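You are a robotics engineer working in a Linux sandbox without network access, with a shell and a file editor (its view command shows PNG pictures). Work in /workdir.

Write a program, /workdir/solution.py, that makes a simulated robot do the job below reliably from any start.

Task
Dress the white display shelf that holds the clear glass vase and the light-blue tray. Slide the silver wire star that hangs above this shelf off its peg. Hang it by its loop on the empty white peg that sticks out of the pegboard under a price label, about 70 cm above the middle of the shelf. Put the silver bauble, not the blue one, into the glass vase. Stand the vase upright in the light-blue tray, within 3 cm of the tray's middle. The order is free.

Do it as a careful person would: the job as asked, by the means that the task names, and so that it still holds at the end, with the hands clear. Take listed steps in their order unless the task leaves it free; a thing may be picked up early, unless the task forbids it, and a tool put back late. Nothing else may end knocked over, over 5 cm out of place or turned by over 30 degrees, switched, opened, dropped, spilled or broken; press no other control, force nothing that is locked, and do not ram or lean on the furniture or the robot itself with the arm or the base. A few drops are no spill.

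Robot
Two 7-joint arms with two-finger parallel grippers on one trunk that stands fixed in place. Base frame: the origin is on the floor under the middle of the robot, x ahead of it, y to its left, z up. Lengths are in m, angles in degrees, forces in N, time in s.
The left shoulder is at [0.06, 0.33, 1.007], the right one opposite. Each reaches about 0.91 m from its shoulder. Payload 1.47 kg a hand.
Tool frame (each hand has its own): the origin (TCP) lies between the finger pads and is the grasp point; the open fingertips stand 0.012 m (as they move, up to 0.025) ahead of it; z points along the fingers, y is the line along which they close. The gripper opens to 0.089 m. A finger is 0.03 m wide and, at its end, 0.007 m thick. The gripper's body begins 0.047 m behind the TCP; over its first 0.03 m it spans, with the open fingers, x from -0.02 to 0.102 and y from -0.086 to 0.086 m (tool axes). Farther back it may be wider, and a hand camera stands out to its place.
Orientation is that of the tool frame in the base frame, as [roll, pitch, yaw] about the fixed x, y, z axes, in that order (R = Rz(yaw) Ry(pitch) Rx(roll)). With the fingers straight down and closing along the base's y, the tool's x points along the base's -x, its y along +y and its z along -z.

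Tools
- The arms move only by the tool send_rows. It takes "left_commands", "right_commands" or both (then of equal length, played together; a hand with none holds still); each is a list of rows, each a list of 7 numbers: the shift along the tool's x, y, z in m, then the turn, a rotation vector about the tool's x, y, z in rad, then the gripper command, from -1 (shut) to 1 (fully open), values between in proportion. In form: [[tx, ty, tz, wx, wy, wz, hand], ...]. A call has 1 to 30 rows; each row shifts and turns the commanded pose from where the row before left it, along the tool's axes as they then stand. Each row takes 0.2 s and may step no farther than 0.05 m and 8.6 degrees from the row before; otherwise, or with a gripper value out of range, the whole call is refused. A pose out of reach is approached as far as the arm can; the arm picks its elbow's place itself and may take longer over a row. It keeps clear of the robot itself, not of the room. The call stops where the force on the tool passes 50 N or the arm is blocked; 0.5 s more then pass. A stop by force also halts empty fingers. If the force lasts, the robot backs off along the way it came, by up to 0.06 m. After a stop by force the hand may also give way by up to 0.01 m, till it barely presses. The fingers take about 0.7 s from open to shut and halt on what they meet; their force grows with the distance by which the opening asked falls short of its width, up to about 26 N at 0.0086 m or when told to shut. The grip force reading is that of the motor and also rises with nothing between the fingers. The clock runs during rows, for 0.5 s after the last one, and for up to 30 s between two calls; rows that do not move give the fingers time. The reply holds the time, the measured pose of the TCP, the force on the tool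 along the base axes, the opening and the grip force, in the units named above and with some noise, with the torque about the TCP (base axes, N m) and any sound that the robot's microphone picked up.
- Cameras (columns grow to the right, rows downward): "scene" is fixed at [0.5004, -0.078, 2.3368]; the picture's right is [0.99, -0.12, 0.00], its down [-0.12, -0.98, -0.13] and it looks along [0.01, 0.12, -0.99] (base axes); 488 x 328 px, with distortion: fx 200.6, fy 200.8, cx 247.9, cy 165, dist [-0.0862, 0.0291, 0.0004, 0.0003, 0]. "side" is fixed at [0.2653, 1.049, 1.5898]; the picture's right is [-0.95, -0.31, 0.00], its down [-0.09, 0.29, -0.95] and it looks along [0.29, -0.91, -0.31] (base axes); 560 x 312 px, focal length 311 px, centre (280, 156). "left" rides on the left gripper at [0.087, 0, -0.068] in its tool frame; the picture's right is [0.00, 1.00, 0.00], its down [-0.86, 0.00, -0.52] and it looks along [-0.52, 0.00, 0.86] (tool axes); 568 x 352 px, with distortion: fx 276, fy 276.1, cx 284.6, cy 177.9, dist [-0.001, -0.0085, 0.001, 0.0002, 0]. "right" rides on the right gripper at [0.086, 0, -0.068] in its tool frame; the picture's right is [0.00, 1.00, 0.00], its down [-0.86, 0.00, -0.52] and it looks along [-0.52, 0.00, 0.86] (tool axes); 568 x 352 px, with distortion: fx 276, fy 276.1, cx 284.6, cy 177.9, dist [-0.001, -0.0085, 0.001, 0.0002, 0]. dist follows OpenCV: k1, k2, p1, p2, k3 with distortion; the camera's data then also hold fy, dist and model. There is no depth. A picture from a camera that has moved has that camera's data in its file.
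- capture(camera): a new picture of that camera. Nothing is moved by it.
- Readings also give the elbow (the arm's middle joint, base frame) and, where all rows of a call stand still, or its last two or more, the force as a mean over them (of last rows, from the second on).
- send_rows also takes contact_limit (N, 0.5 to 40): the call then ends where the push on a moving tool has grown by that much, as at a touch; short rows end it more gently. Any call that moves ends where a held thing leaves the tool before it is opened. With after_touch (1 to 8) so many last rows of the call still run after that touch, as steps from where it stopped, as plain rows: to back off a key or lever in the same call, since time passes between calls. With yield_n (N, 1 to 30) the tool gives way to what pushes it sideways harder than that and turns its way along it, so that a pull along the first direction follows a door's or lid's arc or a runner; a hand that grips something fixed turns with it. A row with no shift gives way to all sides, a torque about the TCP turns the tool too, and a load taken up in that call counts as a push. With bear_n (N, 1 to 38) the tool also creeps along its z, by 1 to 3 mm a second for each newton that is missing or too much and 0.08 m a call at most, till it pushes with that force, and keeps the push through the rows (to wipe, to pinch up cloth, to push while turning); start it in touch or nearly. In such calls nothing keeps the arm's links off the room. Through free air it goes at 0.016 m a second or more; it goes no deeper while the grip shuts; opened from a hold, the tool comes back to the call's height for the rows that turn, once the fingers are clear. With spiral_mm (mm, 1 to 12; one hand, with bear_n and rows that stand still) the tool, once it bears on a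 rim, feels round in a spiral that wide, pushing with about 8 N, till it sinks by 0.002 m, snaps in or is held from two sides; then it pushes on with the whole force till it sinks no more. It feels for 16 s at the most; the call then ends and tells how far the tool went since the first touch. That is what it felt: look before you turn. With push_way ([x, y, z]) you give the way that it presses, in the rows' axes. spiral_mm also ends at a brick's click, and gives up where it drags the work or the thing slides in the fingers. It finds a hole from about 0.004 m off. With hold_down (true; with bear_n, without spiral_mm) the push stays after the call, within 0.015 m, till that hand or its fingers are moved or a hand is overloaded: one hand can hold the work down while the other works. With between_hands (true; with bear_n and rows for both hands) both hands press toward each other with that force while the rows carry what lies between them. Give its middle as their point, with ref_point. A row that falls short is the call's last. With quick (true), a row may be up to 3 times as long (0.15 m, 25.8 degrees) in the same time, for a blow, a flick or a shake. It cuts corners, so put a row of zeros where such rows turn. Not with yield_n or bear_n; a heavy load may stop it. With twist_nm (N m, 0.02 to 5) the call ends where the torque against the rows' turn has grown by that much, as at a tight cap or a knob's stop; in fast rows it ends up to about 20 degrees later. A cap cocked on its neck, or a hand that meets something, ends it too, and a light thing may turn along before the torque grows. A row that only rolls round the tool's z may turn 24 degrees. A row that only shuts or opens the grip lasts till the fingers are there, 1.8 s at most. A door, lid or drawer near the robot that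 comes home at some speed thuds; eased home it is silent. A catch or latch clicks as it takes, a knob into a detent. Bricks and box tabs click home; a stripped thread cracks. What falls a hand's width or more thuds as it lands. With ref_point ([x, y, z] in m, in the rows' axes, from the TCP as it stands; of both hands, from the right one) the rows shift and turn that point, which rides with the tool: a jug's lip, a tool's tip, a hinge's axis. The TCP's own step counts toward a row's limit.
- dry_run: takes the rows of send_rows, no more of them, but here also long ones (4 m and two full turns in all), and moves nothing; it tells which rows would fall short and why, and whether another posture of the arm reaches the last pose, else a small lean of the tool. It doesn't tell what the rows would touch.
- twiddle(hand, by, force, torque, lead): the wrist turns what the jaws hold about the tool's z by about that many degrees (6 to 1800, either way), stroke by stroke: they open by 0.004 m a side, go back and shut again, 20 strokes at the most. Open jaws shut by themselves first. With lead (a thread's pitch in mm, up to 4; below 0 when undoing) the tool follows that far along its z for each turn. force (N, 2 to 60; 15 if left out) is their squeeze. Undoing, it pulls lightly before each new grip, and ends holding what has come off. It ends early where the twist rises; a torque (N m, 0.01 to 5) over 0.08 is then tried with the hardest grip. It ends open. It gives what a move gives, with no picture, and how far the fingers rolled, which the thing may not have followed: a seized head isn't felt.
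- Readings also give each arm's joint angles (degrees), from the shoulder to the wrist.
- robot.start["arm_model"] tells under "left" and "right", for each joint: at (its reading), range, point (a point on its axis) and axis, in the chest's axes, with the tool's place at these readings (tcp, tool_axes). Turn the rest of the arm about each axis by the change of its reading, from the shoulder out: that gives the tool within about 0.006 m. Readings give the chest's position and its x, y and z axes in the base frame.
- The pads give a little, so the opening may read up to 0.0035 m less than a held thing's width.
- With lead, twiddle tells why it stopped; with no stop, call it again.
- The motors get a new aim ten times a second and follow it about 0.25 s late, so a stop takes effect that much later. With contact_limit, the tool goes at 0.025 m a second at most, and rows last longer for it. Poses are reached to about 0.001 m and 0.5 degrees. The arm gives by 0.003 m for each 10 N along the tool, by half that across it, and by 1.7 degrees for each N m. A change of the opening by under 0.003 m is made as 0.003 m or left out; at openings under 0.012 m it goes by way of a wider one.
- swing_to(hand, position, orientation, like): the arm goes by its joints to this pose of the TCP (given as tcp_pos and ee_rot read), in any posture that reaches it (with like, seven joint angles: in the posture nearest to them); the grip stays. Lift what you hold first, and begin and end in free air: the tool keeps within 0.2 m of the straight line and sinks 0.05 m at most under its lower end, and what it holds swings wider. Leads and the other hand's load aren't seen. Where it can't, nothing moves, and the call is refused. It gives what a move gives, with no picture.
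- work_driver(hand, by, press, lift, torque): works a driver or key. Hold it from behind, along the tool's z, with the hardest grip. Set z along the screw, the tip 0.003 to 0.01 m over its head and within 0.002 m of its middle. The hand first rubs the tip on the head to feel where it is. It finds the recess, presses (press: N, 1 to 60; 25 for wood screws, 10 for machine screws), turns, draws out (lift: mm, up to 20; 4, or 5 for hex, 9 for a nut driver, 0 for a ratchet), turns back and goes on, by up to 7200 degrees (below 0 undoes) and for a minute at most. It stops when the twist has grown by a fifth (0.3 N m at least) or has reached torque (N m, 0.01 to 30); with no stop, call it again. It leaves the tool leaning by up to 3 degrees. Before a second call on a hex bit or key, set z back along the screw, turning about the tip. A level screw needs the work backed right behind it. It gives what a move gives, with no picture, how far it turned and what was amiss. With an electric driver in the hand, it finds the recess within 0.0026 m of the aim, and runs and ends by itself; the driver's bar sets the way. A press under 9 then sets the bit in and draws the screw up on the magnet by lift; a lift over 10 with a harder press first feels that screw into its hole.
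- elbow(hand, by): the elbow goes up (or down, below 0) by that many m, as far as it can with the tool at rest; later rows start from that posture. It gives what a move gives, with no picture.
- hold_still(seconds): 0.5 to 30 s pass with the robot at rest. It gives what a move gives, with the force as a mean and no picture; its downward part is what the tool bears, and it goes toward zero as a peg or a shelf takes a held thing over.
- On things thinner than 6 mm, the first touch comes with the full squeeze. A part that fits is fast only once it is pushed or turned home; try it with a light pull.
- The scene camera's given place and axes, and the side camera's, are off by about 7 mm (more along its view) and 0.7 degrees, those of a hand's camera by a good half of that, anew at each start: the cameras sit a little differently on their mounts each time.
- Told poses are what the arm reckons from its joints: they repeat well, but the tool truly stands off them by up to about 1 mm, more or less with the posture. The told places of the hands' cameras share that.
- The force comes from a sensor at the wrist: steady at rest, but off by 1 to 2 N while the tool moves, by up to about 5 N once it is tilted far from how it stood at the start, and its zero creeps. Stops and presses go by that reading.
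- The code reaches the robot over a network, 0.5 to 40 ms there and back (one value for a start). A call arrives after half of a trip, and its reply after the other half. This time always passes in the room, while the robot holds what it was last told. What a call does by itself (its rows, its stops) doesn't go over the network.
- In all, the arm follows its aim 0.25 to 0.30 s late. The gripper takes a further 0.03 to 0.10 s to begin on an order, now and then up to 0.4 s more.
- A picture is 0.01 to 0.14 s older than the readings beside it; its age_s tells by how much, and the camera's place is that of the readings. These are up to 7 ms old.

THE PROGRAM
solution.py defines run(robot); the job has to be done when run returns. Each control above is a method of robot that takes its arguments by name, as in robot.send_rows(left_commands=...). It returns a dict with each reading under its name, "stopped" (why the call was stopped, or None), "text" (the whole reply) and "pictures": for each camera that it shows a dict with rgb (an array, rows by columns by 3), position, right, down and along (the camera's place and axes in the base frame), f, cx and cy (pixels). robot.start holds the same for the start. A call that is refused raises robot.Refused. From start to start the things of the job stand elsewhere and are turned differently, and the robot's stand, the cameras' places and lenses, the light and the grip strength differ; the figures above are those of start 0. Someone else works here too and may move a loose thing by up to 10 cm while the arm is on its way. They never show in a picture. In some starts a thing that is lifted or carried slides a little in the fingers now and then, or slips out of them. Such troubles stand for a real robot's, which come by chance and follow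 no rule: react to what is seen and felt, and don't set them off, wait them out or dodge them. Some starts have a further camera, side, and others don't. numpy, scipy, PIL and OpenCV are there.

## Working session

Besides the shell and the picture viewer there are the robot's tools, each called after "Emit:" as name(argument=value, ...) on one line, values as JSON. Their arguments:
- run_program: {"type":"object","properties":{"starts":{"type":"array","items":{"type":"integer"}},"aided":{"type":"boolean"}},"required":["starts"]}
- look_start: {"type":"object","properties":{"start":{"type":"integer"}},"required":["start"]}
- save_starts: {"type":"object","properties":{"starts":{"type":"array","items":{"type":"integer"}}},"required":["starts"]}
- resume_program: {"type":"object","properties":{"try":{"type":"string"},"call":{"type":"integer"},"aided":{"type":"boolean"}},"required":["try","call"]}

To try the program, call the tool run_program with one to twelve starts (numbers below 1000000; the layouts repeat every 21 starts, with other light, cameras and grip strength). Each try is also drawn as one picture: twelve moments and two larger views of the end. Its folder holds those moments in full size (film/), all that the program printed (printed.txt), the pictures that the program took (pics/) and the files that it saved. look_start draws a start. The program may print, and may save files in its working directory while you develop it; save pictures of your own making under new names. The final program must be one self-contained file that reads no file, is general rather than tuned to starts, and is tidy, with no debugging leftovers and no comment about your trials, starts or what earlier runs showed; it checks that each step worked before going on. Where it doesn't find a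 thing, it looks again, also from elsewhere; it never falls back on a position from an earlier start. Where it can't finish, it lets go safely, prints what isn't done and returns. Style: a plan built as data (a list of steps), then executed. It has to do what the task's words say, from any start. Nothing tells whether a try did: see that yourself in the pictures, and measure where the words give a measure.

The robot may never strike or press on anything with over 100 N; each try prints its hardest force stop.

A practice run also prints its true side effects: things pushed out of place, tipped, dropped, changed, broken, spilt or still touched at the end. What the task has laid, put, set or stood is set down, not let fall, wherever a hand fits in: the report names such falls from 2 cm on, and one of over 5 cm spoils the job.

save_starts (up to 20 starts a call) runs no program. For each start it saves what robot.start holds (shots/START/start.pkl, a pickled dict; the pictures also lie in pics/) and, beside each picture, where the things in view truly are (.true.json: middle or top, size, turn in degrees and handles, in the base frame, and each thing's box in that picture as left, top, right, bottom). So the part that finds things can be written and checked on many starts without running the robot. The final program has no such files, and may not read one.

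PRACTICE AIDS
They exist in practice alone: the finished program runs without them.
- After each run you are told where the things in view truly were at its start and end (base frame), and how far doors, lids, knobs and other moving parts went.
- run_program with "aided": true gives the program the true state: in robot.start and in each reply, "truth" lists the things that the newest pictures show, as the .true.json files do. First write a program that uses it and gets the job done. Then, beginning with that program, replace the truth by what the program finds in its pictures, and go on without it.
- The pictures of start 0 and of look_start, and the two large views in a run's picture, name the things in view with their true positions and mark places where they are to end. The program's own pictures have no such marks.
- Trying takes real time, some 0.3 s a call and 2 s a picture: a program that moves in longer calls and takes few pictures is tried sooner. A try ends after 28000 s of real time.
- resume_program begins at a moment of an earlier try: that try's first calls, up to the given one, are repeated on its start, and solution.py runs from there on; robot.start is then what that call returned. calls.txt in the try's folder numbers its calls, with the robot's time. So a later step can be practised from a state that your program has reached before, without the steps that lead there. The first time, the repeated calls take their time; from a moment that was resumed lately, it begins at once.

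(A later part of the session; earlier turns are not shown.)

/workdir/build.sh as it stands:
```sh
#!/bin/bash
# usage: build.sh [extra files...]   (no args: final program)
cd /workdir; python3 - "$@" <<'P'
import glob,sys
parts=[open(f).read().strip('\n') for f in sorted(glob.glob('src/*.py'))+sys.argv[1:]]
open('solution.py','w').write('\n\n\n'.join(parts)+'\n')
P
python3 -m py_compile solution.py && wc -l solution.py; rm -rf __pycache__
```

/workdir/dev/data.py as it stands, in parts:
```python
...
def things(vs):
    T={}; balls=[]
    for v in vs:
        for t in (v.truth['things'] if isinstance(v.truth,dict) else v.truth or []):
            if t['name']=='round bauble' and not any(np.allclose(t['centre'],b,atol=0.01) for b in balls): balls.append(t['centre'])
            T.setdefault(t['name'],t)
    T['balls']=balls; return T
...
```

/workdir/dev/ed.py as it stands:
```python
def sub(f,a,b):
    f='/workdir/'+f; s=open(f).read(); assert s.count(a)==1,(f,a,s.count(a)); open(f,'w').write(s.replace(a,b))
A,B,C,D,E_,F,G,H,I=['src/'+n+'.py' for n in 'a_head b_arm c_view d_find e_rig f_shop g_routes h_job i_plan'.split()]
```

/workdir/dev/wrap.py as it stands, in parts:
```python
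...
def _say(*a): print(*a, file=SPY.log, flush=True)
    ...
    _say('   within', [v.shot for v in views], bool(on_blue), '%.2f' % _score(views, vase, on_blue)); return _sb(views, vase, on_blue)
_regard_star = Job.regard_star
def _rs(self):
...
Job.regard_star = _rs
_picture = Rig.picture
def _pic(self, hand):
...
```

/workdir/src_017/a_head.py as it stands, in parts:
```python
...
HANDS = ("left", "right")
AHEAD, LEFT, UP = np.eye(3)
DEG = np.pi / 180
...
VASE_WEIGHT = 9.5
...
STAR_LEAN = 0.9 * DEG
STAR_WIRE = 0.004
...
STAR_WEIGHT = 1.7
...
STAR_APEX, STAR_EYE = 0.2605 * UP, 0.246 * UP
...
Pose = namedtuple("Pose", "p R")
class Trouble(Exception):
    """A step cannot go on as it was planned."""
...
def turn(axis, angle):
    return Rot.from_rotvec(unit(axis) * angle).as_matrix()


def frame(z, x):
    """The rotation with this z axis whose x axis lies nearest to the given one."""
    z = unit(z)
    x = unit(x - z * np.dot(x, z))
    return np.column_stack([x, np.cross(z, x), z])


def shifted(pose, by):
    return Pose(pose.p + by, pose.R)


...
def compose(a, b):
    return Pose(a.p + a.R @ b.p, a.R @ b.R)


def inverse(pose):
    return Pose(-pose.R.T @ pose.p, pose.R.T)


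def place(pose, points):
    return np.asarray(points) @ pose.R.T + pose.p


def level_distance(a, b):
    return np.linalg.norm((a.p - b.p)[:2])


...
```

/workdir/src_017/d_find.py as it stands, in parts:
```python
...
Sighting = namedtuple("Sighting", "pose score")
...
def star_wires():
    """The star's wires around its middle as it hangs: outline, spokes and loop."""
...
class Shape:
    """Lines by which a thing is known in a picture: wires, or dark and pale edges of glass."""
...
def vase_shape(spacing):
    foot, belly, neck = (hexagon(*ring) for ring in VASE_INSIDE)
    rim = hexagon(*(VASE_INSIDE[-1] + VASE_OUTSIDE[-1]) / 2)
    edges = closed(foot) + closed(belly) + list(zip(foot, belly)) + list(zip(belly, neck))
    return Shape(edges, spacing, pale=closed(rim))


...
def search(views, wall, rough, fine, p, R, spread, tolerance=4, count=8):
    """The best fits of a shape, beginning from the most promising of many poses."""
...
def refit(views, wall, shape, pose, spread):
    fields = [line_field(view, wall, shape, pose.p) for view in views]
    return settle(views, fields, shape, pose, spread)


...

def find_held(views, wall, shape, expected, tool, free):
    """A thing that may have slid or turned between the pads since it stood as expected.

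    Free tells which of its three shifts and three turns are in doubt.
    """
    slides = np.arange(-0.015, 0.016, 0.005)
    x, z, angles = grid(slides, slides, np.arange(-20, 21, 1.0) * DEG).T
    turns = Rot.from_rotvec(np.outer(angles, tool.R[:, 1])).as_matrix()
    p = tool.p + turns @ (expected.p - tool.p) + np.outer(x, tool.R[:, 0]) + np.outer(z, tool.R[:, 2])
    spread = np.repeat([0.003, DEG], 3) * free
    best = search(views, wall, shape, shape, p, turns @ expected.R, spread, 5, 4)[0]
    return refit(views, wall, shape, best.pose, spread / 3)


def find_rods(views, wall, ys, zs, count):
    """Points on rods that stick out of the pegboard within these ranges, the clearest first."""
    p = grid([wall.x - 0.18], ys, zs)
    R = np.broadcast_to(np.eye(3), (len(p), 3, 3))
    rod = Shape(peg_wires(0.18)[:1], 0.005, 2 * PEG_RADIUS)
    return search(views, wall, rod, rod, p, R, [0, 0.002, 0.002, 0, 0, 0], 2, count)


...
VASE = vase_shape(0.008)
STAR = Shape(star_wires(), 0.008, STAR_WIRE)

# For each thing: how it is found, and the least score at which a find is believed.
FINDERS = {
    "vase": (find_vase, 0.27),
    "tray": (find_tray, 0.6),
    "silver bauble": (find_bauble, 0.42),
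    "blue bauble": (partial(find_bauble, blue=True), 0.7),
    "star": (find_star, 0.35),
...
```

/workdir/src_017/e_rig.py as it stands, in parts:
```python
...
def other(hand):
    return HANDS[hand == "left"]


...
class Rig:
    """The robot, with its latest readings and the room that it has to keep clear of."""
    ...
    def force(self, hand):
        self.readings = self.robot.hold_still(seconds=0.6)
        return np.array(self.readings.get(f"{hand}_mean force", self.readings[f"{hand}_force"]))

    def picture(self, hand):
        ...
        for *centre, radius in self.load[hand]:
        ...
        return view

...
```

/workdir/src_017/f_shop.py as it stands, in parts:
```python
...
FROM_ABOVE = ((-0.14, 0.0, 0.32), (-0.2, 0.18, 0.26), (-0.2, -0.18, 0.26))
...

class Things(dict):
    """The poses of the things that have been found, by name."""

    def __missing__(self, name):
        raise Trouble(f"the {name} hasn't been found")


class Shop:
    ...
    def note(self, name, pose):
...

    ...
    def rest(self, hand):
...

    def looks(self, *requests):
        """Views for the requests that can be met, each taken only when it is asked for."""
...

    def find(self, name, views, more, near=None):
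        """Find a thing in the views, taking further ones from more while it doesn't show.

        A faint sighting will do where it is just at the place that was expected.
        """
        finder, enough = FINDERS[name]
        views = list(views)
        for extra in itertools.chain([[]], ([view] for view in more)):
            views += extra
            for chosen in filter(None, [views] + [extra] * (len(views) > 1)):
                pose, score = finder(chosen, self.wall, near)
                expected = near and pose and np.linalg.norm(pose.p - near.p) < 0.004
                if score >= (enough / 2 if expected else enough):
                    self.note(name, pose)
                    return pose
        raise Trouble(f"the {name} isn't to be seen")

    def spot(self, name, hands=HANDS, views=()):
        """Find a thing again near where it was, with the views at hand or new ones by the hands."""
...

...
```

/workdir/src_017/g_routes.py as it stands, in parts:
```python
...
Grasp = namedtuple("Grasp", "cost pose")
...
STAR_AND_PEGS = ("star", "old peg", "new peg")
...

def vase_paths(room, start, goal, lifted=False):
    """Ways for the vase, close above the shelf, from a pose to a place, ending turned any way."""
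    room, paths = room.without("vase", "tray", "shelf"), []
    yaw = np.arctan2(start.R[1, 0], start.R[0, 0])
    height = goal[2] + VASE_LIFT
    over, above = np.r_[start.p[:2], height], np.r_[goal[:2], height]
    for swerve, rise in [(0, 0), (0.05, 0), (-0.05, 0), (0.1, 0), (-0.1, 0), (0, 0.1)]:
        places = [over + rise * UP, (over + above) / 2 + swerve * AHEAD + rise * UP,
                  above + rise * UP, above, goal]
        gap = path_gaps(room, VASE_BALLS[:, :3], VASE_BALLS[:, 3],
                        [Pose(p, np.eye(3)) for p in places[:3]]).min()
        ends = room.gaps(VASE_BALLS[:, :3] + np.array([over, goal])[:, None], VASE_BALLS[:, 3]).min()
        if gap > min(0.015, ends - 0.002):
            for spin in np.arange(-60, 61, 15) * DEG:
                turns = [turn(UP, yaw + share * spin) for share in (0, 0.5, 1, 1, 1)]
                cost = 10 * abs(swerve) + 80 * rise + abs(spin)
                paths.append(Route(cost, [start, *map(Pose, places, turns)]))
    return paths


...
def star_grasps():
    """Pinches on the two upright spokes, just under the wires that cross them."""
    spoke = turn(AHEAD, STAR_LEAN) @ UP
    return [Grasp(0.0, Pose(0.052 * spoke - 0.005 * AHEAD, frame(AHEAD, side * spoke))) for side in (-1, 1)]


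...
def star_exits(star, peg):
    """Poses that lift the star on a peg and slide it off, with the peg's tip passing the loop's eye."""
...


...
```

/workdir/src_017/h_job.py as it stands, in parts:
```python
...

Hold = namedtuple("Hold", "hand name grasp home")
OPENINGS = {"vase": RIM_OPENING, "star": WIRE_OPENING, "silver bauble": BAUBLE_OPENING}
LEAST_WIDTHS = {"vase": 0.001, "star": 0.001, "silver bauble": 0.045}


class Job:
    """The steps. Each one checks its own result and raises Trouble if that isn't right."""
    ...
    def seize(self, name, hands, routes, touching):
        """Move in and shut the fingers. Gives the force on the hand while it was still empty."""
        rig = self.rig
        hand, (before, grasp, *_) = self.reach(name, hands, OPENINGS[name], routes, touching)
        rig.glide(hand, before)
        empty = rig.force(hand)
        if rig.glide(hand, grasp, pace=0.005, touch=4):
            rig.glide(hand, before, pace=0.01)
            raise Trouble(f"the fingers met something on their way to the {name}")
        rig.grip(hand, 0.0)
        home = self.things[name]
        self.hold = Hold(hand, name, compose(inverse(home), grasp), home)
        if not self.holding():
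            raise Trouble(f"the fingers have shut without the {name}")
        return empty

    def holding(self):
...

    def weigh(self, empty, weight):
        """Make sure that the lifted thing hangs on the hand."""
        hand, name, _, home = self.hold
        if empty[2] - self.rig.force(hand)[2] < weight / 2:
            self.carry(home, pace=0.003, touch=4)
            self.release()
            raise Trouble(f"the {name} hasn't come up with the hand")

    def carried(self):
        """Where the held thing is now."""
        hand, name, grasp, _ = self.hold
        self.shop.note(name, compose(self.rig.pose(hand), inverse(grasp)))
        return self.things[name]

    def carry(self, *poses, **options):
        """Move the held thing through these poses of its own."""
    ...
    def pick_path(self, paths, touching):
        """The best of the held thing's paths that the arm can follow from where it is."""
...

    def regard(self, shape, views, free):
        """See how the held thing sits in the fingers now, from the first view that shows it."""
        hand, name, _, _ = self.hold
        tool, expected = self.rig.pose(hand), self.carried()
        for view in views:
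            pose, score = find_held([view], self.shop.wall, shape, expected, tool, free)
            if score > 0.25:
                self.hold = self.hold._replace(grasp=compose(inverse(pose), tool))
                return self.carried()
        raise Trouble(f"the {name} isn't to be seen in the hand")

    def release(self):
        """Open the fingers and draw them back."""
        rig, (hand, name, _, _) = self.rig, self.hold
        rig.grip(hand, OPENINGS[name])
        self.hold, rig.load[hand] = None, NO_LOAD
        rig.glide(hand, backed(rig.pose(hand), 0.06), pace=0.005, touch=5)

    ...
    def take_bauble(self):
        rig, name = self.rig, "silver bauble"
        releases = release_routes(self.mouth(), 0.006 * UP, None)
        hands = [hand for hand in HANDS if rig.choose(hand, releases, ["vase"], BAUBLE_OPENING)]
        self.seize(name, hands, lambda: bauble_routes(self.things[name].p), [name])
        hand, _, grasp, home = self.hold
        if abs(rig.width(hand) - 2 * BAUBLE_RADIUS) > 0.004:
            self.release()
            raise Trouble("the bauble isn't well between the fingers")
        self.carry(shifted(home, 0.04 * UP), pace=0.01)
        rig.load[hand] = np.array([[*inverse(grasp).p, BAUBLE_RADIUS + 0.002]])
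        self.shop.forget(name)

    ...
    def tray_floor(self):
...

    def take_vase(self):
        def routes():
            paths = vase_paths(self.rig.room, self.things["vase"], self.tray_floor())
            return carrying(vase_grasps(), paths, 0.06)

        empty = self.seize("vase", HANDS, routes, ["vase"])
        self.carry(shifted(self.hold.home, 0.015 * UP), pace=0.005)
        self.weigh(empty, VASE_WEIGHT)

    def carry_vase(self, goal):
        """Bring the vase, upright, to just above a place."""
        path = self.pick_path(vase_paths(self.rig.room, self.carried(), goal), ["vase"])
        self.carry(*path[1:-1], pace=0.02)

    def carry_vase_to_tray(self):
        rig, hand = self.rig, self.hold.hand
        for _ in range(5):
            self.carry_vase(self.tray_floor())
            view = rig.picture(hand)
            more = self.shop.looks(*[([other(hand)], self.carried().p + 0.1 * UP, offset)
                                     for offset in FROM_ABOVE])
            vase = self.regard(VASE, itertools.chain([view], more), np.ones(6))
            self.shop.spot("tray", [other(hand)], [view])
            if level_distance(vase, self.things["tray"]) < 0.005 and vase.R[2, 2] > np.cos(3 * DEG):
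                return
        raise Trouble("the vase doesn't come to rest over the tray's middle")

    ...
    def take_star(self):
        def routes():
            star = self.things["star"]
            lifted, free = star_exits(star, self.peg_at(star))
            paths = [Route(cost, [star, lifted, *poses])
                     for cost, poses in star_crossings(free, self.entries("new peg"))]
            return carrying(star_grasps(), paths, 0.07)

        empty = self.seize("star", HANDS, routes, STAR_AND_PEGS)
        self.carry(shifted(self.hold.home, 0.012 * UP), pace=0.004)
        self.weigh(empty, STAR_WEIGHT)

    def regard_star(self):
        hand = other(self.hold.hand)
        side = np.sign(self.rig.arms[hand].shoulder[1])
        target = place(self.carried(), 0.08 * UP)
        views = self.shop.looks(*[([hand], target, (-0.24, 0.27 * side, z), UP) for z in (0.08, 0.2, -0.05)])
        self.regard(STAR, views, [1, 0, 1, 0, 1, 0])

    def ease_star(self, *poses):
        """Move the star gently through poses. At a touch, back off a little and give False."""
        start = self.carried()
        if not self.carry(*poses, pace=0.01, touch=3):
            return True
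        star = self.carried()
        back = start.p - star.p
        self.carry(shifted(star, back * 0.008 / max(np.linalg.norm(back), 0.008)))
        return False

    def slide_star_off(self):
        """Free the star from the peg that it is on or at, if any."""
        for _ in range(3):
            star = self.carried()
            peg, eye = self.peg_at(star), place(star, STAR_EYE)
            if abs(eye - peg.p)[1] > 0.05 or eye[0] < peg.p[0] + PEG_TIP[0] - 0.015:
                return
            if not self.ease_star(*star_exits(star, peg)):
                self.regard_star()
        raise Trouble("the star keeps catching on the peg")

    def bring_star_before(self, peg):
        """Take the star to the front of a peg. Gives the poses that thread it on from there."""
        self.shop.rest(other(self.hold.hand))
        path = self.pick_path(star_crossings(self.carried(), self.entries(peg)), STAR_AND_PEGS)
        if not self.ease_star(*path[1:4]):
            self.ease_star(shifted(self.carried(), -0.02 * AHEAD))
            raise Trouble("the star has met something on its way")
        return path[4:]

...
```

```bash
cd /workdir && cat > dev/e20.py <<'E'
exec(open('dev/ed.py').read())
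import re
s=open(D).read()
a=s.index('def find_held('); b=s.index('def find_rods(')
s=s[:a]+'''def find_held(views, wall, name, expected, tool):
    """A thing that may have slid or turned between the pads since it stood as expected."""
    rough, fine, doubt = HELD[name]
    random, spread = np.random.default_rng(0), np.repeat([0.002, 1.5 * DEG], 3)
    best = Sighting(expected, -1.0)
    for share, tolerance in ((1.0, 7), (0.5, 4), (0.3, 3)):
        slips = share * random.normal(0, doubt, (20000, 6)) * random.uniform(0.2, 1, (20000, 1))
        turns = Rot.from_rotvec(slips[:, 3:] @ tool.R.T).as_matrix()
        p = tool.p + turns @ (best.pose.p - tool.p) + slips[:, :3] @ tool.R.T
        found = search(views, wall, rough, fine, p, turns @ best.pose.R, spread, tolerance, 3)[0]
        best = max(best, found, key=lambda sighting: sighting.score)
    return refit(views, wall, fine, best.pose, spread / 2)


'''+s[b:]
open(D,'w').write(s)
sub(D,'''STAR = Shape(star_wires(), 0.008, STAR_WIRE)
''','''STAR = Shape(star_wires(), 0.008, STAR_WIRE)

# For each pinched thing: a rough and a fine shape, and how it may slide and turn along the tool's axes.
HELD = {
    "vase": (vase_shape(0.016), VASE, [0.006, 0.001, 0.006, 2.5 * DEG, 10 * DEG, 2 * DEG]),
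    "star": (Shape(star_wires(), 0.016, STAR_WIRE), STAR, [0.006, 0.001, 0.006, 8 * DEG, 10 * DEG, 2 * DEG]),
}
''')
sub(F,'''class Things(dict):''','''def view_sets(views, more):
    """The views at hand, then these with each further one, and that one alone."""
    views = list(views)
    if views:
        yield views
    for view in more:
        views = views + [view]
        yield views
        if len(views) > 1:
            yield [view]


class Things(dict):''')
sub(F,'''        views = list(views)
        for extra in itertools.chain([[]], ([view] for view in more)):
            views += extra
            for chosen in filter(None, [views] + [extra] * (len(views) > 1)):
                pose, score = finder(chosen, self.wall, near)
                expected = near and pose and np.linalg.norm(pose.p - near.p) < 0.004
                if score >= (enough / 2 if expected else enough):
                    self.note(name, pose)
                    return pose
''','''        for chosen in view_sets(views, more):
            pose, score = finder(chosen, self.wall, near)
            expected = near and pose and np.linalg.norm(pose.p - near.p) < 0.004
            if score >= (enough / 2 if expected else enough):
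                self.note(name, pose)
                return pose
''')
sub(G,'def vase_paths(room, start, goal, lifted=False):','def vase_paths(room, start, goal):')
sub(G,'''    """Pinches on the two upright spokes, just under the wires that cross them."""
    spoke = turn(AHEAD, STAR_LEAN) @ UP
    return [Grasp(0.0, Pose(0.052 * spoke - 0.005 * AHEAD, frame(AHEAD, side * spoke))) for side in (-1, 1)]
''','''    """Pinches on the two upright spokes, best with the camera below, from where it sees the loop."""
    spoke = turn(AHEAD, STAR_LEAN) @ UP
    return [Grasp(cost, Pose(0.052 * spoke - 0.005 * AHEAD, frame(AHEAD, side * spoke)))
            for cost, side in ((0.0, -1), (3.0, 1))]
''')
sub(H,'''Hold = namedtuple("Hold", "hand name grasp home")
''','''# What a hand holds, how, where it came from, and the upward force on that hand while it was empty.
Hold = namedtuple("Hold", "hand name grasp home empty")
''')
sub(H,'''LEAST_WIDTHS = {"vase": 0.001, "star": 0.001, "silver bauble": 0.045}
''','''LEAST_WIDTHS = {"vase": 0.001, "star": 0.001, "silver bauble": 0.045}
WEIGHTS = {"vase": VASE_WEIGHT, "star": STAR_WEIGHT}
''')
sub(H,'''        """Move in and shut the fingers. Gives the force on the hand while it was still empty."""
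''','''        """Move in and shut the fingers on a thing."""
''')
sub(H,'empty = rig.force(hand)\n','empty = rig.force(hand)[2]\n')
sub(H,'''grasp), home)
        if not self.holding():
            raise Trouble(f"the fingers have shut without the {name}")
        return empty
''','''grasp), home, empty)
        if not self.holding():
            raise Trouble(f"the fingers have shut without the {name}")
''')
sub(H,'''    def weigh(self, empty, weight):
        """Make sure that the lifted thing hangs on the hand."""
        hand, name, _, home = self.hold
        if empty[2] - self.rig.force(hand)[2] < weight / 2:
            self.carry(home, pace=0.003, touch=4)
            self.release()
            raise Trouble(f"the {name} hasn't come up with the hand")
''','''    def weigh(self):
        """Make sure that the lifted thing hangs on the hand, or else leave it where it rests."""
        hand, name, _, home, empty = self.hold
        if empty - self.rig.force(hand)[2] < WEIGHTS[name] / 2:
            p, R = self.carried()
            self.carry(Pose(np.r_[p[:2], home.p[2]], R), pace=0.003, touch=4)
            self.release()
            raise Trouble(f"the {name} doesn't hang on the hand")
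''')
s=open(H).read()
s=s.replace('hand, name, grasp, _ = self.hold','hand, name, grasp, *_ = self.hold')
s=s.replace('rig, (hand, name, _, _) = self.rig, self.hold','rig, (hand, name, *_) = self.rig, self.hold')
s=s.replace('hand, _, grasp, home = self.hold','hand, _, grasp, home, _ = self.hold')
a=s.index('    def regard(self'); b=s.index('    def release(self')
s=s[:a]+'''    def regard(self, helped=False):
        """See how the held thing sits in the fingers now, and give that hand's view.

        The other hand looks too, if it is asked to or if one view isn't enough.
        """
        rig, (hand, name, *_) = self.rig, self.hold
        tool, expected, own = rig.pose(hand), self.carried(), rig.picture(hand)
        side = np.sign(rig.arms[other(hand)].shoulder[1])
        offsets = FROM_ABOVE if name == "vase" else [(-0.24, 0.27 * side, z) for z in (0.08, 0.2, -0.05)]
        more = self.shop.looks(*[([other(hand)], expected.p + 0.09 * UP, offset, UP) for offset in offsets])
        for views in view_sets([own, *itertools.islice(more, int(helped))], more):
            pose, score = find_held(views, self.shop.wall, name, expected, tool)
            if score > 0.27:
                self.hold = self.hold._replace(grasp=compose(inverse(pose), tool))
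                break
        self.carried()
        self.shop.rest(other(hand))
        return own

'''+s[b:]
a=s.index('    def regard_star(self'); b=s.index('    def ease_star(self')
s=s[:a]+s[b:]
open(H,'w').write(s)
sub(H,'''        empty = self.seize("vase", HANDS, routes, ["vase"])
        self.carry(shifted(self.hold.home, 0.015 * UP), pace=0.005)
        self.weigh(empty, VASE_WEIGHT)
''','''        self.seize("vase", HANDS, routes, ["vase"])
        self.carry(shifted(self.hold.home, 0.015 * UP), pace=0.005)
        self.weigh()
''')
sub(H,'''        """Bring the vase, upright, to just above a place."""
        path = self.pick_path(vase_paths(self.rig.room, self.carried(), goal), ["vase"])
        self.carry(*path[1:-1], pace=0.02)

    def carry_vase_to_tray(self):
        rig, hand = self.rig, self.hold.hand
        for _ in range(5):
            self.carry_vase(self.tray_floor())
            view = rig.picture(hand)
            more = self.shop.looks(*[([other(hand)], self.carried().p + 0.1 * UP, offset)
                                     for offset in FROM_ABOVE])
            vase = self.regard(VASE, itertools.chain([view], more), np.ones(6))
            self.shop.spot("tray", [other(hand)], [view])
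            if level_distance(vase, self.things["tray"]) < 0.005 and vase.R[2, 2] > np.cos(3 * DEG):
                return
''','''        """Bring the vase, upright, to just above a place, or as far as the first touch."""
        path = self.pick_path(vase_paths(self.rig.room, self.carried(), goal), ["vase"])
        if self.carry(*path[1:-1], pace=0.01, touch=4):
            self.weigh()

    def carry_vase_to_tray(self):
        for _ in range(5):
            self.carry_vase(self.tray_floor())
            tray = self.shop.spot("tray", [other(self.hold.hand)], [self.regard()])
            vase = self.carried()
            if level_distance(vase, tray) < 0.006 and vase.R[2, 2] > np.cos(3.5 * DEG):
                return
''')
sub(H,'''        empty = self.seize("star", HANDS, routes, STAR_AND_PEGS)
        self.carry(shifted(self.hold.home, 0.012 * UP), pace=0.004)
        self.weigh(empty, STAR_WEIGHT)
''','''        self.seize("star", HANDS, routes, STAR_AND_PEGS)
        self.carry(shifted(self.hold.home, 0.012 * UP), pace=0.004)
        self.weigh()
''')
sub(H,'''        for _ in range(3):
            star = self.carried()
            peg, eye''','''        touched = False
        for _ in range(4):
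            self.regard(helped=touched)
            star = self.carried()
            peg, eye''')
sub(H,'''            if not self.ease_star(*star_exits(star, peg)):
                self.regard_star()
''','''            touched = not self.ease_star(*star_exits(star, peg))
''')
sub(H,'''        self.shop.rest(other(self.hold.hand))
        path = self.pick_path(star_crossings''','''        path = self.pick_path(star_crossings''')
sub(H,'''        self.regard_star()
        *way''','''        self.regard(helped=True)
        *way''')
s=open('dev/wrap.py').read()
a=s.index('_regard_star = Job.regard_star'); b=s.index('_picture = Rig.picture')
s=s[:a]+'''_fh = find_held
def find_held(views, wall, name, expected, tool):
    r = _fh(views, wall, name, expected, tool); at = STAR_EYE * (name == 'star')
    _say('      slip', name, ((place(r.pose, at) - place(expected, at)) * 1000).round(1).tolist(), np.degrees(Rot.from_matrix(r.pose.R @ expected.R.T).as_rotvec()).round(1).tolist(), 's%.2f' % r.score); return r
'''+s[b:]
open('dev/wrap.py','w').write(s)
E
python3 dev/e20.py && ./build.sh dev/wrap.py && sed -n '/def ease_star/,/def put_star_back/p' src/h_job.py && python3 dev/f2.py "range(21)" 2>&1 | cut -c1-200
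```

```text
1869 solution.py
    def ease_star(self, *poses):
        """Move the star gently through poses. At a touch, back off a little and give False."""
        start = self.carried()
        if not self.carry(*poses, pace=0.01, touch=3):
            return True
        star = self.carried()
        back = start.p - star.p
        self.carry(shifted(star, back * 0.008 / max(np.linalg.norm(back), 0.008)))
        return False

    def slide_star_off(self):
        """Free the star from the peg that it is on or at, if any."""
        touched = False
        for _ in range(4):
            self.regard(helped=touched)
            star = self.carried()
            peg, eye = self.peg_at(star), place(star, STAR_EYE)
            if abs(eye - peg.p)[1] > 0.05 or eye[0] < peg.p[0] + PEG_TIP[0] - 0.015:
                return
            touched = not self.ease_star(*star_exits(star, peg))
        raise Trouble("the star keeps catching on the peg")

    def bring_star_before(self, peg):
        """Take the star to the front of a peg. Gives the poses that thread it on from there."""
        path = self.pick_path(star_crossings(self.carried(), self.entries(peg)), STAR_AND_PEGS)
        if not self.ease_star(*path[1:4]):
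            self.ease_star(shifted(self.carried(), -0.02 * AHEAD))
            raise Trouble("the star has met something on its way")
        return path[4:]

    def hang_star(self, peg="new peg"):
        rig, hand = self.rig, self.hold.hand
        self.bring_star_before(peg)
        self.regard(helped=True)
        *way, seat = self.bring_star_before(peg)
        if not self.ease_star(*way):
            raise Trouble("the star's loop has met the peg")
        free = rig.force(hand)
        for height in np.arange(0.008, -0.012, -0.001):
            self.carry(shifted(seat, height * UP))
            if rig.force(hand)[2] - free[2] > 0.4 * STAR_WEIGHT:
                return self.release()
        raise Trouble("the peg doesn't take the star's weight")

    def put_star_back(self):
0 vase p0.0 r c0.9 z[ 0.2 -0.2 -0.9] 1s | before r 1.0+0.5 1s | after l 6.5+0.9 4s | star e1.3 l c3.7 z[1. 0. 0.] 3s cam -1
1 vase p0.0 r c1.0 z[ 0.3 -0.  -0.9] 1s | before r 0.9+0.6 1s | after l 1.9+1.1 r 1.7+0.3 3s | star e0.6 l c3.2 z[1. 0. 0.] 4s cam -1
2 vase p0.0 r c1.8 z[ 0.3  0.1 -0.9] 1s | before r 4.5+0.5 2s | after l 3.4+1.0 r 3.7+0.7 3s | star e0.4 l c3.3 z[1. 0. 0.] 4s cam -1
3 vase p0.0 r c0.6 z[ 0.3 -0.1 -0.9] 2s | before l 4.4+1.3 3s | after l 3.8+0.7 3s | star e1.3 l c3.8 z[1. 0. 0.] 4s cam -1
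4 vase p0.0 r c1.5 z[ 0.3 -0.2 -0.9] 2s | before l 2.2+1.6 r 2.6+0.7 2s | after 1s | star e1.7 l c6.8 z[1. 0. 0.] 5s cam -1
5 vase p0.0 r c1.5 z[ 0.2  0.2 -0.9] 1s | before l 1.9+1.7 r 1.9+1.2 2s | after l 3.2+1.0 r 1.7+0.7 2s | star e1.7 l c4.7 z[1. 0. 0.] 4s cam -1
6 vase p0.0 r c0.8 z[-0.   0.3 -0.9] 2s | before l 3.1+1.4 r 2.8+0.5 2s | after 1s | star e2.4 l c6.6 z[1. 0. 0.] 3s cam -1
7 vase p0.0 r c1.0 z[-0.1  0.3 -0.9] 2s | before l 3.0+1.4 r 2.9+0.5 3s | after 3s | star e1.1 l c5.3 z[1. 0. 0.] 3s cam -1
8 vase p0.0 r c0.9 z[ 0.  -0.3 -0.9] 2s | before l 2.5+1.6 r 1.7+0.6 2s | after l 2.6+1.1 r 2.6+0.6 3s | star e0.4 l c5.7 z[1. 0. 0.] 5s cam -1
9 vase p0.0 r c0.6 z[-0.   0.3 -0.9] 2s | before l 1.5+1.3 r 0.9+0.4 3s | after l 2.1+0.8 r 1.1+0.4 3s | star e2.0 l c5.1 z[1. 0. 0.] 4s cam -1
10 vase p0.0 r c1.4 z[ 0.2 -0.2 -0.9] 2s | before r 0.9+0.4 1s | after l 1.4+1.2 r 1.0+0.5 2s | star e0.4 l c4.1 z[1. 0. 0.] 3s cam -1
11 vase p0.0 r c0.7 z[ 0.2  0.3 -0.9] 1s | before l 2.1+2.6 r 1.0+0.4 3s | after l 2.7+0.8 r 2.3+0.4 4s | star e2.2 l c5.3 z[1. 0. 0.] 4s cam -1
12 vase p0.0 r c2.9 z[ 0.3 -0.2 -0.9] 1s | before r 1.7+0.6 2s | after l 1.3+0.9 r 1.7+0.5 3s | star e0.4 l c2.9 z[1. 0. 0.] 2s cam -1
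13 vase p0.0 r c3.0 z[ 0.2  0.3 -0.9] 2s | before l 2.7+0.7 r 1.8+0.9 2s | after l 3.5+1.3 2s | star e1.9 l c4.4 z[1. 0. 0.] 3s cam -1
14 vase p0.0 r c2.3 z[ 0.3  0.2 -0.9] 1s | before l 2.6+5.4 r 2.3+1.1 1s | after l 2.7+1.6 r 1.5+0.8 2s | star e1.5 l c5.9 z[1. 0. 0.] 2s cam -1
15 vase p0.0 r c1.0 z[ 0.3 -0.  -0.9] 1s | before r 1.0+0.5 1s | after l 1.4+1.1 r 1.2+0.5 2s | star e0.4 l c3.9 z[1. 0. 0.] 3s cam -1
16 vase p0.0 r c6.3 z[ 0.4  0.2 -0.9] 1s | before r 1.4+0.8 1s | after l 1.6+0.7 r 2.1+0.5 3s | star e2.3 l c4.8 z[1. 0. 0.] 3s cam -1
17 vase p0.0 r c1.1 z[ 0.1  0.3 -0.9] 1s | before r 1.3+0.9 1s | after l 1.3+0.9 r 1.3+0.9 2s | star e0.4 l c3.4 z[1. 0. 0.] 4s cam -1
18 vase p0.0 r c2.6 z[ 0.3  0.2 -0.9] 2s | before l 7.9+3.0 3s | after 2s | star e0.8 l c5.2 z[1. 0. 0.] 3s cam -1
19 vase p0.0 r c0.6 z[ 0.2  0.2 -0.9] 2s | before r 1.1+0.6 1s | after l 1.9+0.8 r 1.6+0.5 3s | star e2.1 l c5.7 z[1. 0. 0.] 4s cam -1
20 vase p0.0 r c1.3 z[ 0.2  0.3 -0.9] 2s | before l 2.2+1.6 r 2.8+0.6 3s | after l 4.9+1.2 3s | star e2.2 l c5.3 z[1. 0. 0.] 4s cam -1
```

```bash
cd /workdir && python3 - <<'E'
exec(open('dev/ed.py').read())
sub(H,'''        path = self.pick_path(vase_paths(self.rig.room, self.carried(), goal), ["vase"])
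''','''        self.shop.rest(other(self.hold.hand))
        path = self.pick_path(vase_paths(self.rig.room, self.carried(), goal), ["vase"])
''')
E
./build.sh dev/wrap.py
```

```text
1870 solution.py
```

Emit:
run_program(starts=[54,55,56,57,58,59,60,61,62,63,64,65])

```text
start 54: the program ran to its end; ended at 331 s after 128 calls; force stops 0; side effects: none; picture: runs/018_start54/film.png
truly, at the start (base frame, m): wire star middle [0.696, 0.434, 1.275], turned -90.0 degrees; picture peg top [0.79, 0.039, 1.458], turned -90.0 degrees; round bauble middle [0.752, 0.138, 0.797], turned -128.0 degrees; vase top [0.766, -0.384, 0.772], turned -26.0 degrees; faceted glass vase middle [0.766, -0.384, 0.904], turned -26.0 degrees; weighing tray floor top [0.735, -0.178, 0.762], turned -156.0 degrees
truly, at the end (base frame, m): wire star middle [0.717, 0.039, 1.245], turned -90.0 degrees; picture peg top [0.79, 0.039, 1.458], turned -90.0 degrees; round bauble middle [0.747, -0.167, 0.81], turned -157.0 degrees; vase top [0.737, -0.179, 0.774], turned -27.0 degrees; faceted glass vase middle [0.737, -0.179, 0.906], turned -27.0 degrees; weighing tray floor top [0.735, -0.178, 0.762], turned -156.0 degrees; small glitter penguin middle [0.724, -0.613, 1.138], turned -60.0 degrees
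calls 128 shots 33 clock 331.3 real 571 cpu 75

start 55: the program ran to its end; ended at 349 s after 128 calls; force stops 0; side effects: none; picture: runs/018_start55/film.png
truly, at the start (base frame, m): wire star middle [0.596, 0.434, 1.275], turned -90.0 degrees; picture peg top [0.69, 0.039, 1.458], turned -90.0 degrees; round bauble middle [0.645, 0.263, 0.797], turned 40.0 degrees; vase top [0.61, -0.091, 0.772], turned -180.0 degrees; faceted glass vase middle [0.61, -0.091, 0.904], turned -180.0 degrees; weighing tray floor top [0.618, 0.111, 0.762], turned 7.0 degrees; small glitter penguin middle [0.624, -0.613, 1.138], turned -60.0 degrees
truly, at the end (base frame, m): wire star middle [0.717, 0.038, 1.245], turned -90.0 degrees; picture peg top [0.69, 0.039, 1.458], turned -90.0 degrees; round bauble middle [0.606, 0.132, 0.808], turned 32.0 degrees; vase top [0.615, 0.111, 0.774], turned -180.0 degrees; faceted glass vase middle [0.615, 0.111, 0.906], turned -180.0 degrees; weighing tray floor top [0.618, 0.111, 0.762], turned 7.0 degrees; small glitter penguin middle [0.624, -0.613, 1.138], turned -60.0 degrees; small glitter penguin middle [0.691, -0.764, 1.138], turned -80.0 degrees
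calls 128 shots 31 clock 348.7 real 577 cpu 71

start 56: the program ran to its end; ended at 338 s after 123 calls; force stops 0; side effects: none; picture: runs/018_start56/film.png
truly, at the start (base frame, m): wire star middle [0.546, 0.484, 1.275], turned -90.0 degrees; picture peg top [0.64, 0.089, 1.458], turned -90.0 degrees; round bauble middle [0.682, 0.043, 0.797], turned -91.0 degrees; vase top [0.608, -0.351, 0.772], turned 44.0 degrees; faceted glass vase middle [0.608, -0.351, 0.904], turned 44.0 degrees; weighing tray floor top [0.514, 0.177, 0.762], turned 180.0 degrees; small glitter penguin middle [0.574, -0.563, 1.138], turned -60.0 degrees
truly, at the end (base frame, m): wire star middle [0.663, 0.089, 1.245], turned -90.0 degrees; picture peg top [0.64, 0.089, 1.458], turned -90.0 degrees; round bauble middle [0.495, 0.184, 0.81], turned -172.0 degrees; vase top [0.515, 0.178, 0.774], turned 44.0 degrees; faceted glass vase middle [0.515, 0.178, 0.906], turned 44.0 degrees; weighing tray floor top [0.514, 0.177, 0.762], turned 180.0 degrees; small glitter penguin middle [0.574, -0.563, 1.138], turned -60.0 degrees; small glitter penguin middle [0.641, -0.714, 1.138], turned -80.0 degrees
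calls 123 shots 31 clock 338.1 real 580 cpu 66

start 57: the program ran to its end; ended at 322 s after 132 calls; force stops 0; side effects: none; picture: runs/018_start57/film.png
truly, at the start (base frame, m): wire star middle [0.546, 0.384, 1.275], turned -90.0 degrees; picture peg top [0.64, -0.011, 1.458], turned -90.0 degrees; round bauble middle [0.627, -0.069, 0.797], turned -54.0 degrees; vase top [0.581, -0.467, 0.772], turned 87.0 degrees; faceted glass vase middle [0.581, -0.467, 0.904], turned 87.0 degrees; weighing tray floor top [0.582, -0.267, 0.762], turned 155.0 degrees; small glitter penguin middle [0.574, -0.663, 1.138], turned -60.0 degrees
truly, at the end (base frame, m): wire star middle [0.567, -0.012, 1.245], turned -90.0 degrees; picture peg top [0.64, -0.011, 1.458], turned -90.0 degrees; round bauble middle [0.566, -0.255, 0.81], turned -105.0 degrees; vase top [0.583, -0.269, 0.774], turned 87.0 degrees; faceted glass vase middle [0.583, -0.269, 0.906], turned 87.0 degrees; weighing tray floor top [0.582, -0.267, 0.762], turned 155.0 degrees; small glitter penguin middle [0.574, -0.663, 1.138], turned -60.0 degrees
calls 132 shots 31 clock 321.8 real 509 cpu 65

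start 58: the program ran to its end; ended at 331 s after 126 calls; force stops 0; side effects: none; picture: runs/018_start58/film.png
truly, at the start (base frame, m): wire star middle [0.646, 0.434, 1.275], turned -90.0 degrees; picture peg top [0.74, 0.039, 1.458], turned -90.0 degrees; round bauble middle [0.72, 0.152, 0.797], turned -23.0 degrees; vase top [0.769, -0.248, 0.772], turned 99.0 degrees; faceted glass vase middle [0.769, -0.248, 0.904], turned 99.0 degrees; weighing tray floor top [0.738, -0.038, 0.762], turned -44.0 degrees
truly, at the end (base frame, m): wire star middle [0.666, 0.038, 1.245], turned -90.0 degrees; picture peg top [0.74, 0.039, 1.458], turned -90.0 degrees; round bauble middle [0.761, -0.044, 0.809], turned -46.0 degrees; vase top [0.737, -0.04, 0.774], turned 115.0 degrees; faceted glass vase middle [0.737, -0.04, 0.906], turned 115.0 degrees; weighing tray floor top [0.738, -0.038, 0.762], turned -44.0 degrees; small glitter penguin middle [0.674, -0.613, 1.138], turned -60.0 degrees
calls 126 shots 31 clock 330.5 real 532 cpu 68

start 59: the program ran to its end; ended at 309 s after 122 calls; force stops 0; side effects: none; picture: runs/018_start59/film.png
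truly, at the start (base frame, m): wire star middle [0.596, 0.434, 1.275], turned -90.0 degrees; picture peg top [0.69, 0.039, 1.458], turned -90.0 degrees; round bauble middle [0.637, 0.029, 0.797], turned 119.0 degrees; vase top [0.648, -0.402, 0.772], turned -17.0 degrees; faceted glass vase middle [0.648, -0.402, 0.904], turned -17.0 degrees; weighing tray floor top [0.633, -0.163, 0.762], turned -20.0 degrees; small glitter penguin middle [0.624, -0.613, 1.138], turned -60.0 degrees
truly, at the end (base frame, m): wire star middle [0.619, 0.039, 1.245], turned -90.0 degrees; picture peg top [0.69, 0.039, 1.458], turned -90.0 degrees; round bauble middle [0.631, -0.18, 0.81], turned 106.0 degrees; vase top [0.636, -0.161, 0.774], turned -17.0 degrees; faceted glass vase middle [0.636, -0.161, 0.906], turned -17.0 degrees; weighing tray floor top [0.633, -0.163, 0.762], turned -20.0 degrees; small glitter penguin middle [0.624, -0.613, 1.138], turned -60.0 degrees; small glitter penguin middle [0.691, -0.764, 1.138], turned -80.0 degrees
calls 122 shots 30 clock 309.3 real 492 cpu 62

start 60: the program ran to its end; ended at 439 s after 159 calls; force stops 0; side effects: none; picture: runs/018_start60/film.png
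truly, at the start (base frame, m): wire star middle [0.546, 0.434, 1.275], turned -90.0 degrees; picture peg top [0.64, 0.039, 1.458], turned -90.0 degrees; round bauble middle [0.618, 0.357, 0.797], turned -148.0 degrees; vase top [0.669, -0.243, 0.772], turned 28.0 degrees; faceted glass vase middle [0.669, -0.243, 0.904], turned 28.0 degrees; weighing tray floor top [0.521, 0.041, 0.762], turned -179.0 degrees; small glitter penguin middle [0.574, -0.613, 1.138], turned -60.0 degrees
truly, at the end (base frame, m): wire star middle [0.609, 0.039, 1.245], turned -90.0 degrees; picture peg top [0.64, 0.039, 1.458], turned -90.0 degrees; round bauble middle [0.504, 0.045, 0.803], turned -152.0 degrees; vase top [0.518, 0.041, 0.774], turned 28.0 degrees; faceted glass vase middle [0.518, 0.041, 0.906], turned 28.0 degrees; weighing tray floor top [0.521, 0.041, 0.762], turned -179.0 degrees; small glitter penguin middle [0.574, -0.613, 1.138], turned -60.0 degrees; small glitter penguin middle [0.641, -0.764, 1.138], turned -80.0 degrees
calls 159 shots 43 clock 439.4 real 684 cpu 83

start 61: the program ran to its end; ended at 304 s after 119 calls; force stops 0; side effects: none; picture: runs/018_start61/film.png
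truly, at the start (base frame, m): wire star middle [0.546, 0.384, 1.275], turned -90.0 degrees; picture peg top [0.64, -0.011, 1.458], turned -90.0 degrees; round bauble middle [0.625, 0.031, 0.797], turned 6.0 degrees; vase top [0.57, -0.448, 0.772], turned -162.0 degrees; faceted glass vase middle [0.57, -0.448, 0.904], turned -162.0 degrees; weighing tray floor top [0.577, -0.171, 0.762], turned -65.0 degrees; small glitter penguin middle [0.574, -0.663, 1.138], turned -60.0 degrees
truly, at the end (base frame, m): wire star middle [0.669, -0.011, 1.245], turned -90.0 degrees; picture peg top [0.64, -0.011, 1.458], turned -90.0 degrees; round bauble middle [0.571, -0.189, 0.81], turned -52.0 degrees; vase top [0.58, -0.171, 0.774], turned -162.0 degrees; faceted glass vase middle [0.58, -0.171, 0.906], turned -162.0 degrees; weighing tray floor top [0.577, -0.171, 0.762], turned -65.0 degrees; small glitter penguin middle [0.574, -0.663, 1.138], turned -60.0 degrees
calls 119 shots 30 clock 303.8 real 498 cpu 62

start 62: the program ran to its end; ended at 322 s after 124 calls; force stops 0; side effects: none; picture: runs/018_start62/film.png
truly, at the start (base frame, m): wire star middle [0.596, 0.484, 1.275], turned -90.0 degrees; picture peg top [0.69, 0.089, 1.458], turned -90.0 degrees; round bauble middle [0.755, 0.162, 0.797], turned -51.0 degrees; vase top [0.568, -0.269, 0.772], turned 145.0 degrees; faceted glass vase middle [0.568, -0.269, 0.904], turned 145.0 degrees; weighing tray floor top [0.575, -0.024, 0.762], turned 85.0 degrees; small glitter penguin middle [0.624, -0.563, 1.138], turned -60.0 degrees
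truly, at the end (base frame, m): wire star middle [0.659, 0.089, 1.245], turned -90.0 degrees; picture peg top [0.69, 0.089, 1.458], turned -90.0 degrees; round bauble middle [0.58, -0.001, 0.81], turned -73.0 degrees; vase top [0.578, -0.024, 0.774], turned 146.0 degrees; faceted glass vase middle [0.578, -0.024, 0.906], turned 146.0 degrees; weighing tray floor top [0.575, -0.024, 0.762], turned 85.0 degrees; small glitter penguin middle [0.624, -0.563, 1.138], turned -60.0 degrees; small glitter penguin middle [0.691, -0.714, 1.138], turned -80.0 degrees
calls 124 shots 31 clock 322.0 real 544 cpu 68

start 63: the program ran to its end; ended at 324 s after 129 calls; force stops 0; side effects: none; picture: runs/018_start63/film.png
truly, at the start (base frame, m): wire star middle [0.596, 0.384, 1.275], turned -90.0 degrees; picture peg top [0.69, -0.011, 1.458], turned -90.0 degrees; round bauble middle [0.59, 0.142, 0.797], turned 109.0 degrees; vase top [0.557, -0.455, 0.772], turned 169.0 degrees; faceted glass vase middle [0.557, -0.455, 0.904], turned 169.0 degrees; weighing tray floor top [0.599, -0.022, 0.762], turned 7.0 degrees
truly, at the end (base frame, m): wire star middle [0.677, -0.012, 1.245], turned -90.0 degrees; picture peg top [0.69, -0.011, 1.458], turned -90.0 degrees; round bauble middle [0.6, -0.039, 0.81], turned 54.0 degrees; vase top [0.597, -0.018, 0.774], turned 170.0 degrees; faceted glass vase middle [0.597, -0.018, 0.906], turned 170.0 degrees; weighing tray floor top [0.599, -0.022, 0.762], turned 7.0 degrees; small glitter penguin middle [0.624, -0.663, 1.138], turned -60.0 degrees
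calls 129 shots 30 clock 323.7 real 528 cpu 63

start 64: the program ran to its end; ended at 383 s after 155 calls; force stops 0; side effects: none; picture: runs/018_start64/film.png
truly, at the start (base frame, m): wire star middle [0.596, 0.334, 1.275], turned -90.0 degrees; picture peg top [0.69, -0.061, 1.458], turned -90.0 degrees; round bauble middle [0.669, -0.094, 0.797], turned 9.0 degrees; vase top [0.601, -0.467, 0.772], turned -91.0 degrees; faceted glass vase middle [0.601, -0.467, 0.904], turned -91.0 degrees; weighing tray floor top [0.684, -0.247, 0.762], turned -162.0 degrees
truly, at the end (base frame, m): wire star middle [0.618, -0.061, 1.245], turned -90.0 degrees; picture peg top [0.69, -0.061, 1.458], turned -90.0 degrees; round bauble middle [0.695, -0.266, 0.81], turned -21.0 degrees; vase top [0.684, -0.248, 0.774], turned -91.0 degrees; faceted glass vase middle [0.684, -0.248, 0.906], turned -91.0 degrees; weighing tray floor top [0.684, -0.247, 0.762], turned -162.0 degrees; small glitter penguin middle [0.624, -0.713, 1.138], turned -60.0 degrees
Trouble: the vase doesn't hang on the hand.
Trouble: the vase doesn't stand in the tray's middle.
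calls 155 shots 37 clock 383.1 real 622 cpu 80

start 65: the program ran to its end; ended at 459 s after 170 calls; force stops 0; side effects: penguin small was pushed out of place; picture: runs/018_start65/film.png
truly, at the start (base frame, m): wire star middle [0.596, 0.484, 1.275], turned -90.0 degrees; picture peg top [0.69, 0.089, 1.458], turned -90.0 degrees; round bauble middle [0.751, 0.205, 0.797], turned -16.0 degrees; vase top [0.705, -0.325, 0.772], turned 46.0 degrees; faceted glass vase middle [0.705, -0.325, 0.904], turned 46.0 degrees; weighing tray floor top [0.654, -0.109, 0.762], turned 92.0 degrees; small glitter penguin middle [0.624, -0.563, 1.138], turned -60.0 degrees
truly, at the end (base frame, m): wire star middle [0.618, 0.088, 1.245], turned -90.0 degrees; picture peg top [0.69, 0.089, 1.458], turned -90.0 degrees; round bauble middle [0.653, -0.106, 0.811], turned -63.0 degrees; vase top [0.655, -0.108, 0.774], turned 76.0 degrees; faceted glass vase middle [0.655, -0.108, 0.906], turned 76.0 degrees; weighing tray floor top [0.654, -0.109, 0.762], turned 92.0 degrees; small glitter penguin middle [0.504, -0.705, 1.138], turned 103.0 degrees; small glitter penguin middle [0.693, -0.716, 1.138], turned -78.0 degrees
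Trouble: the vase isn't to be seen.
Trouble: the right arm fell short of its aim.
Trouble: the right arm fell short of its aim.
Trouble: the silver bauble hasn't been found.
Trouble: the bauble lies on the shelf.
calls 170 shots 43 clock 459.3 real 721 cpu 99
```

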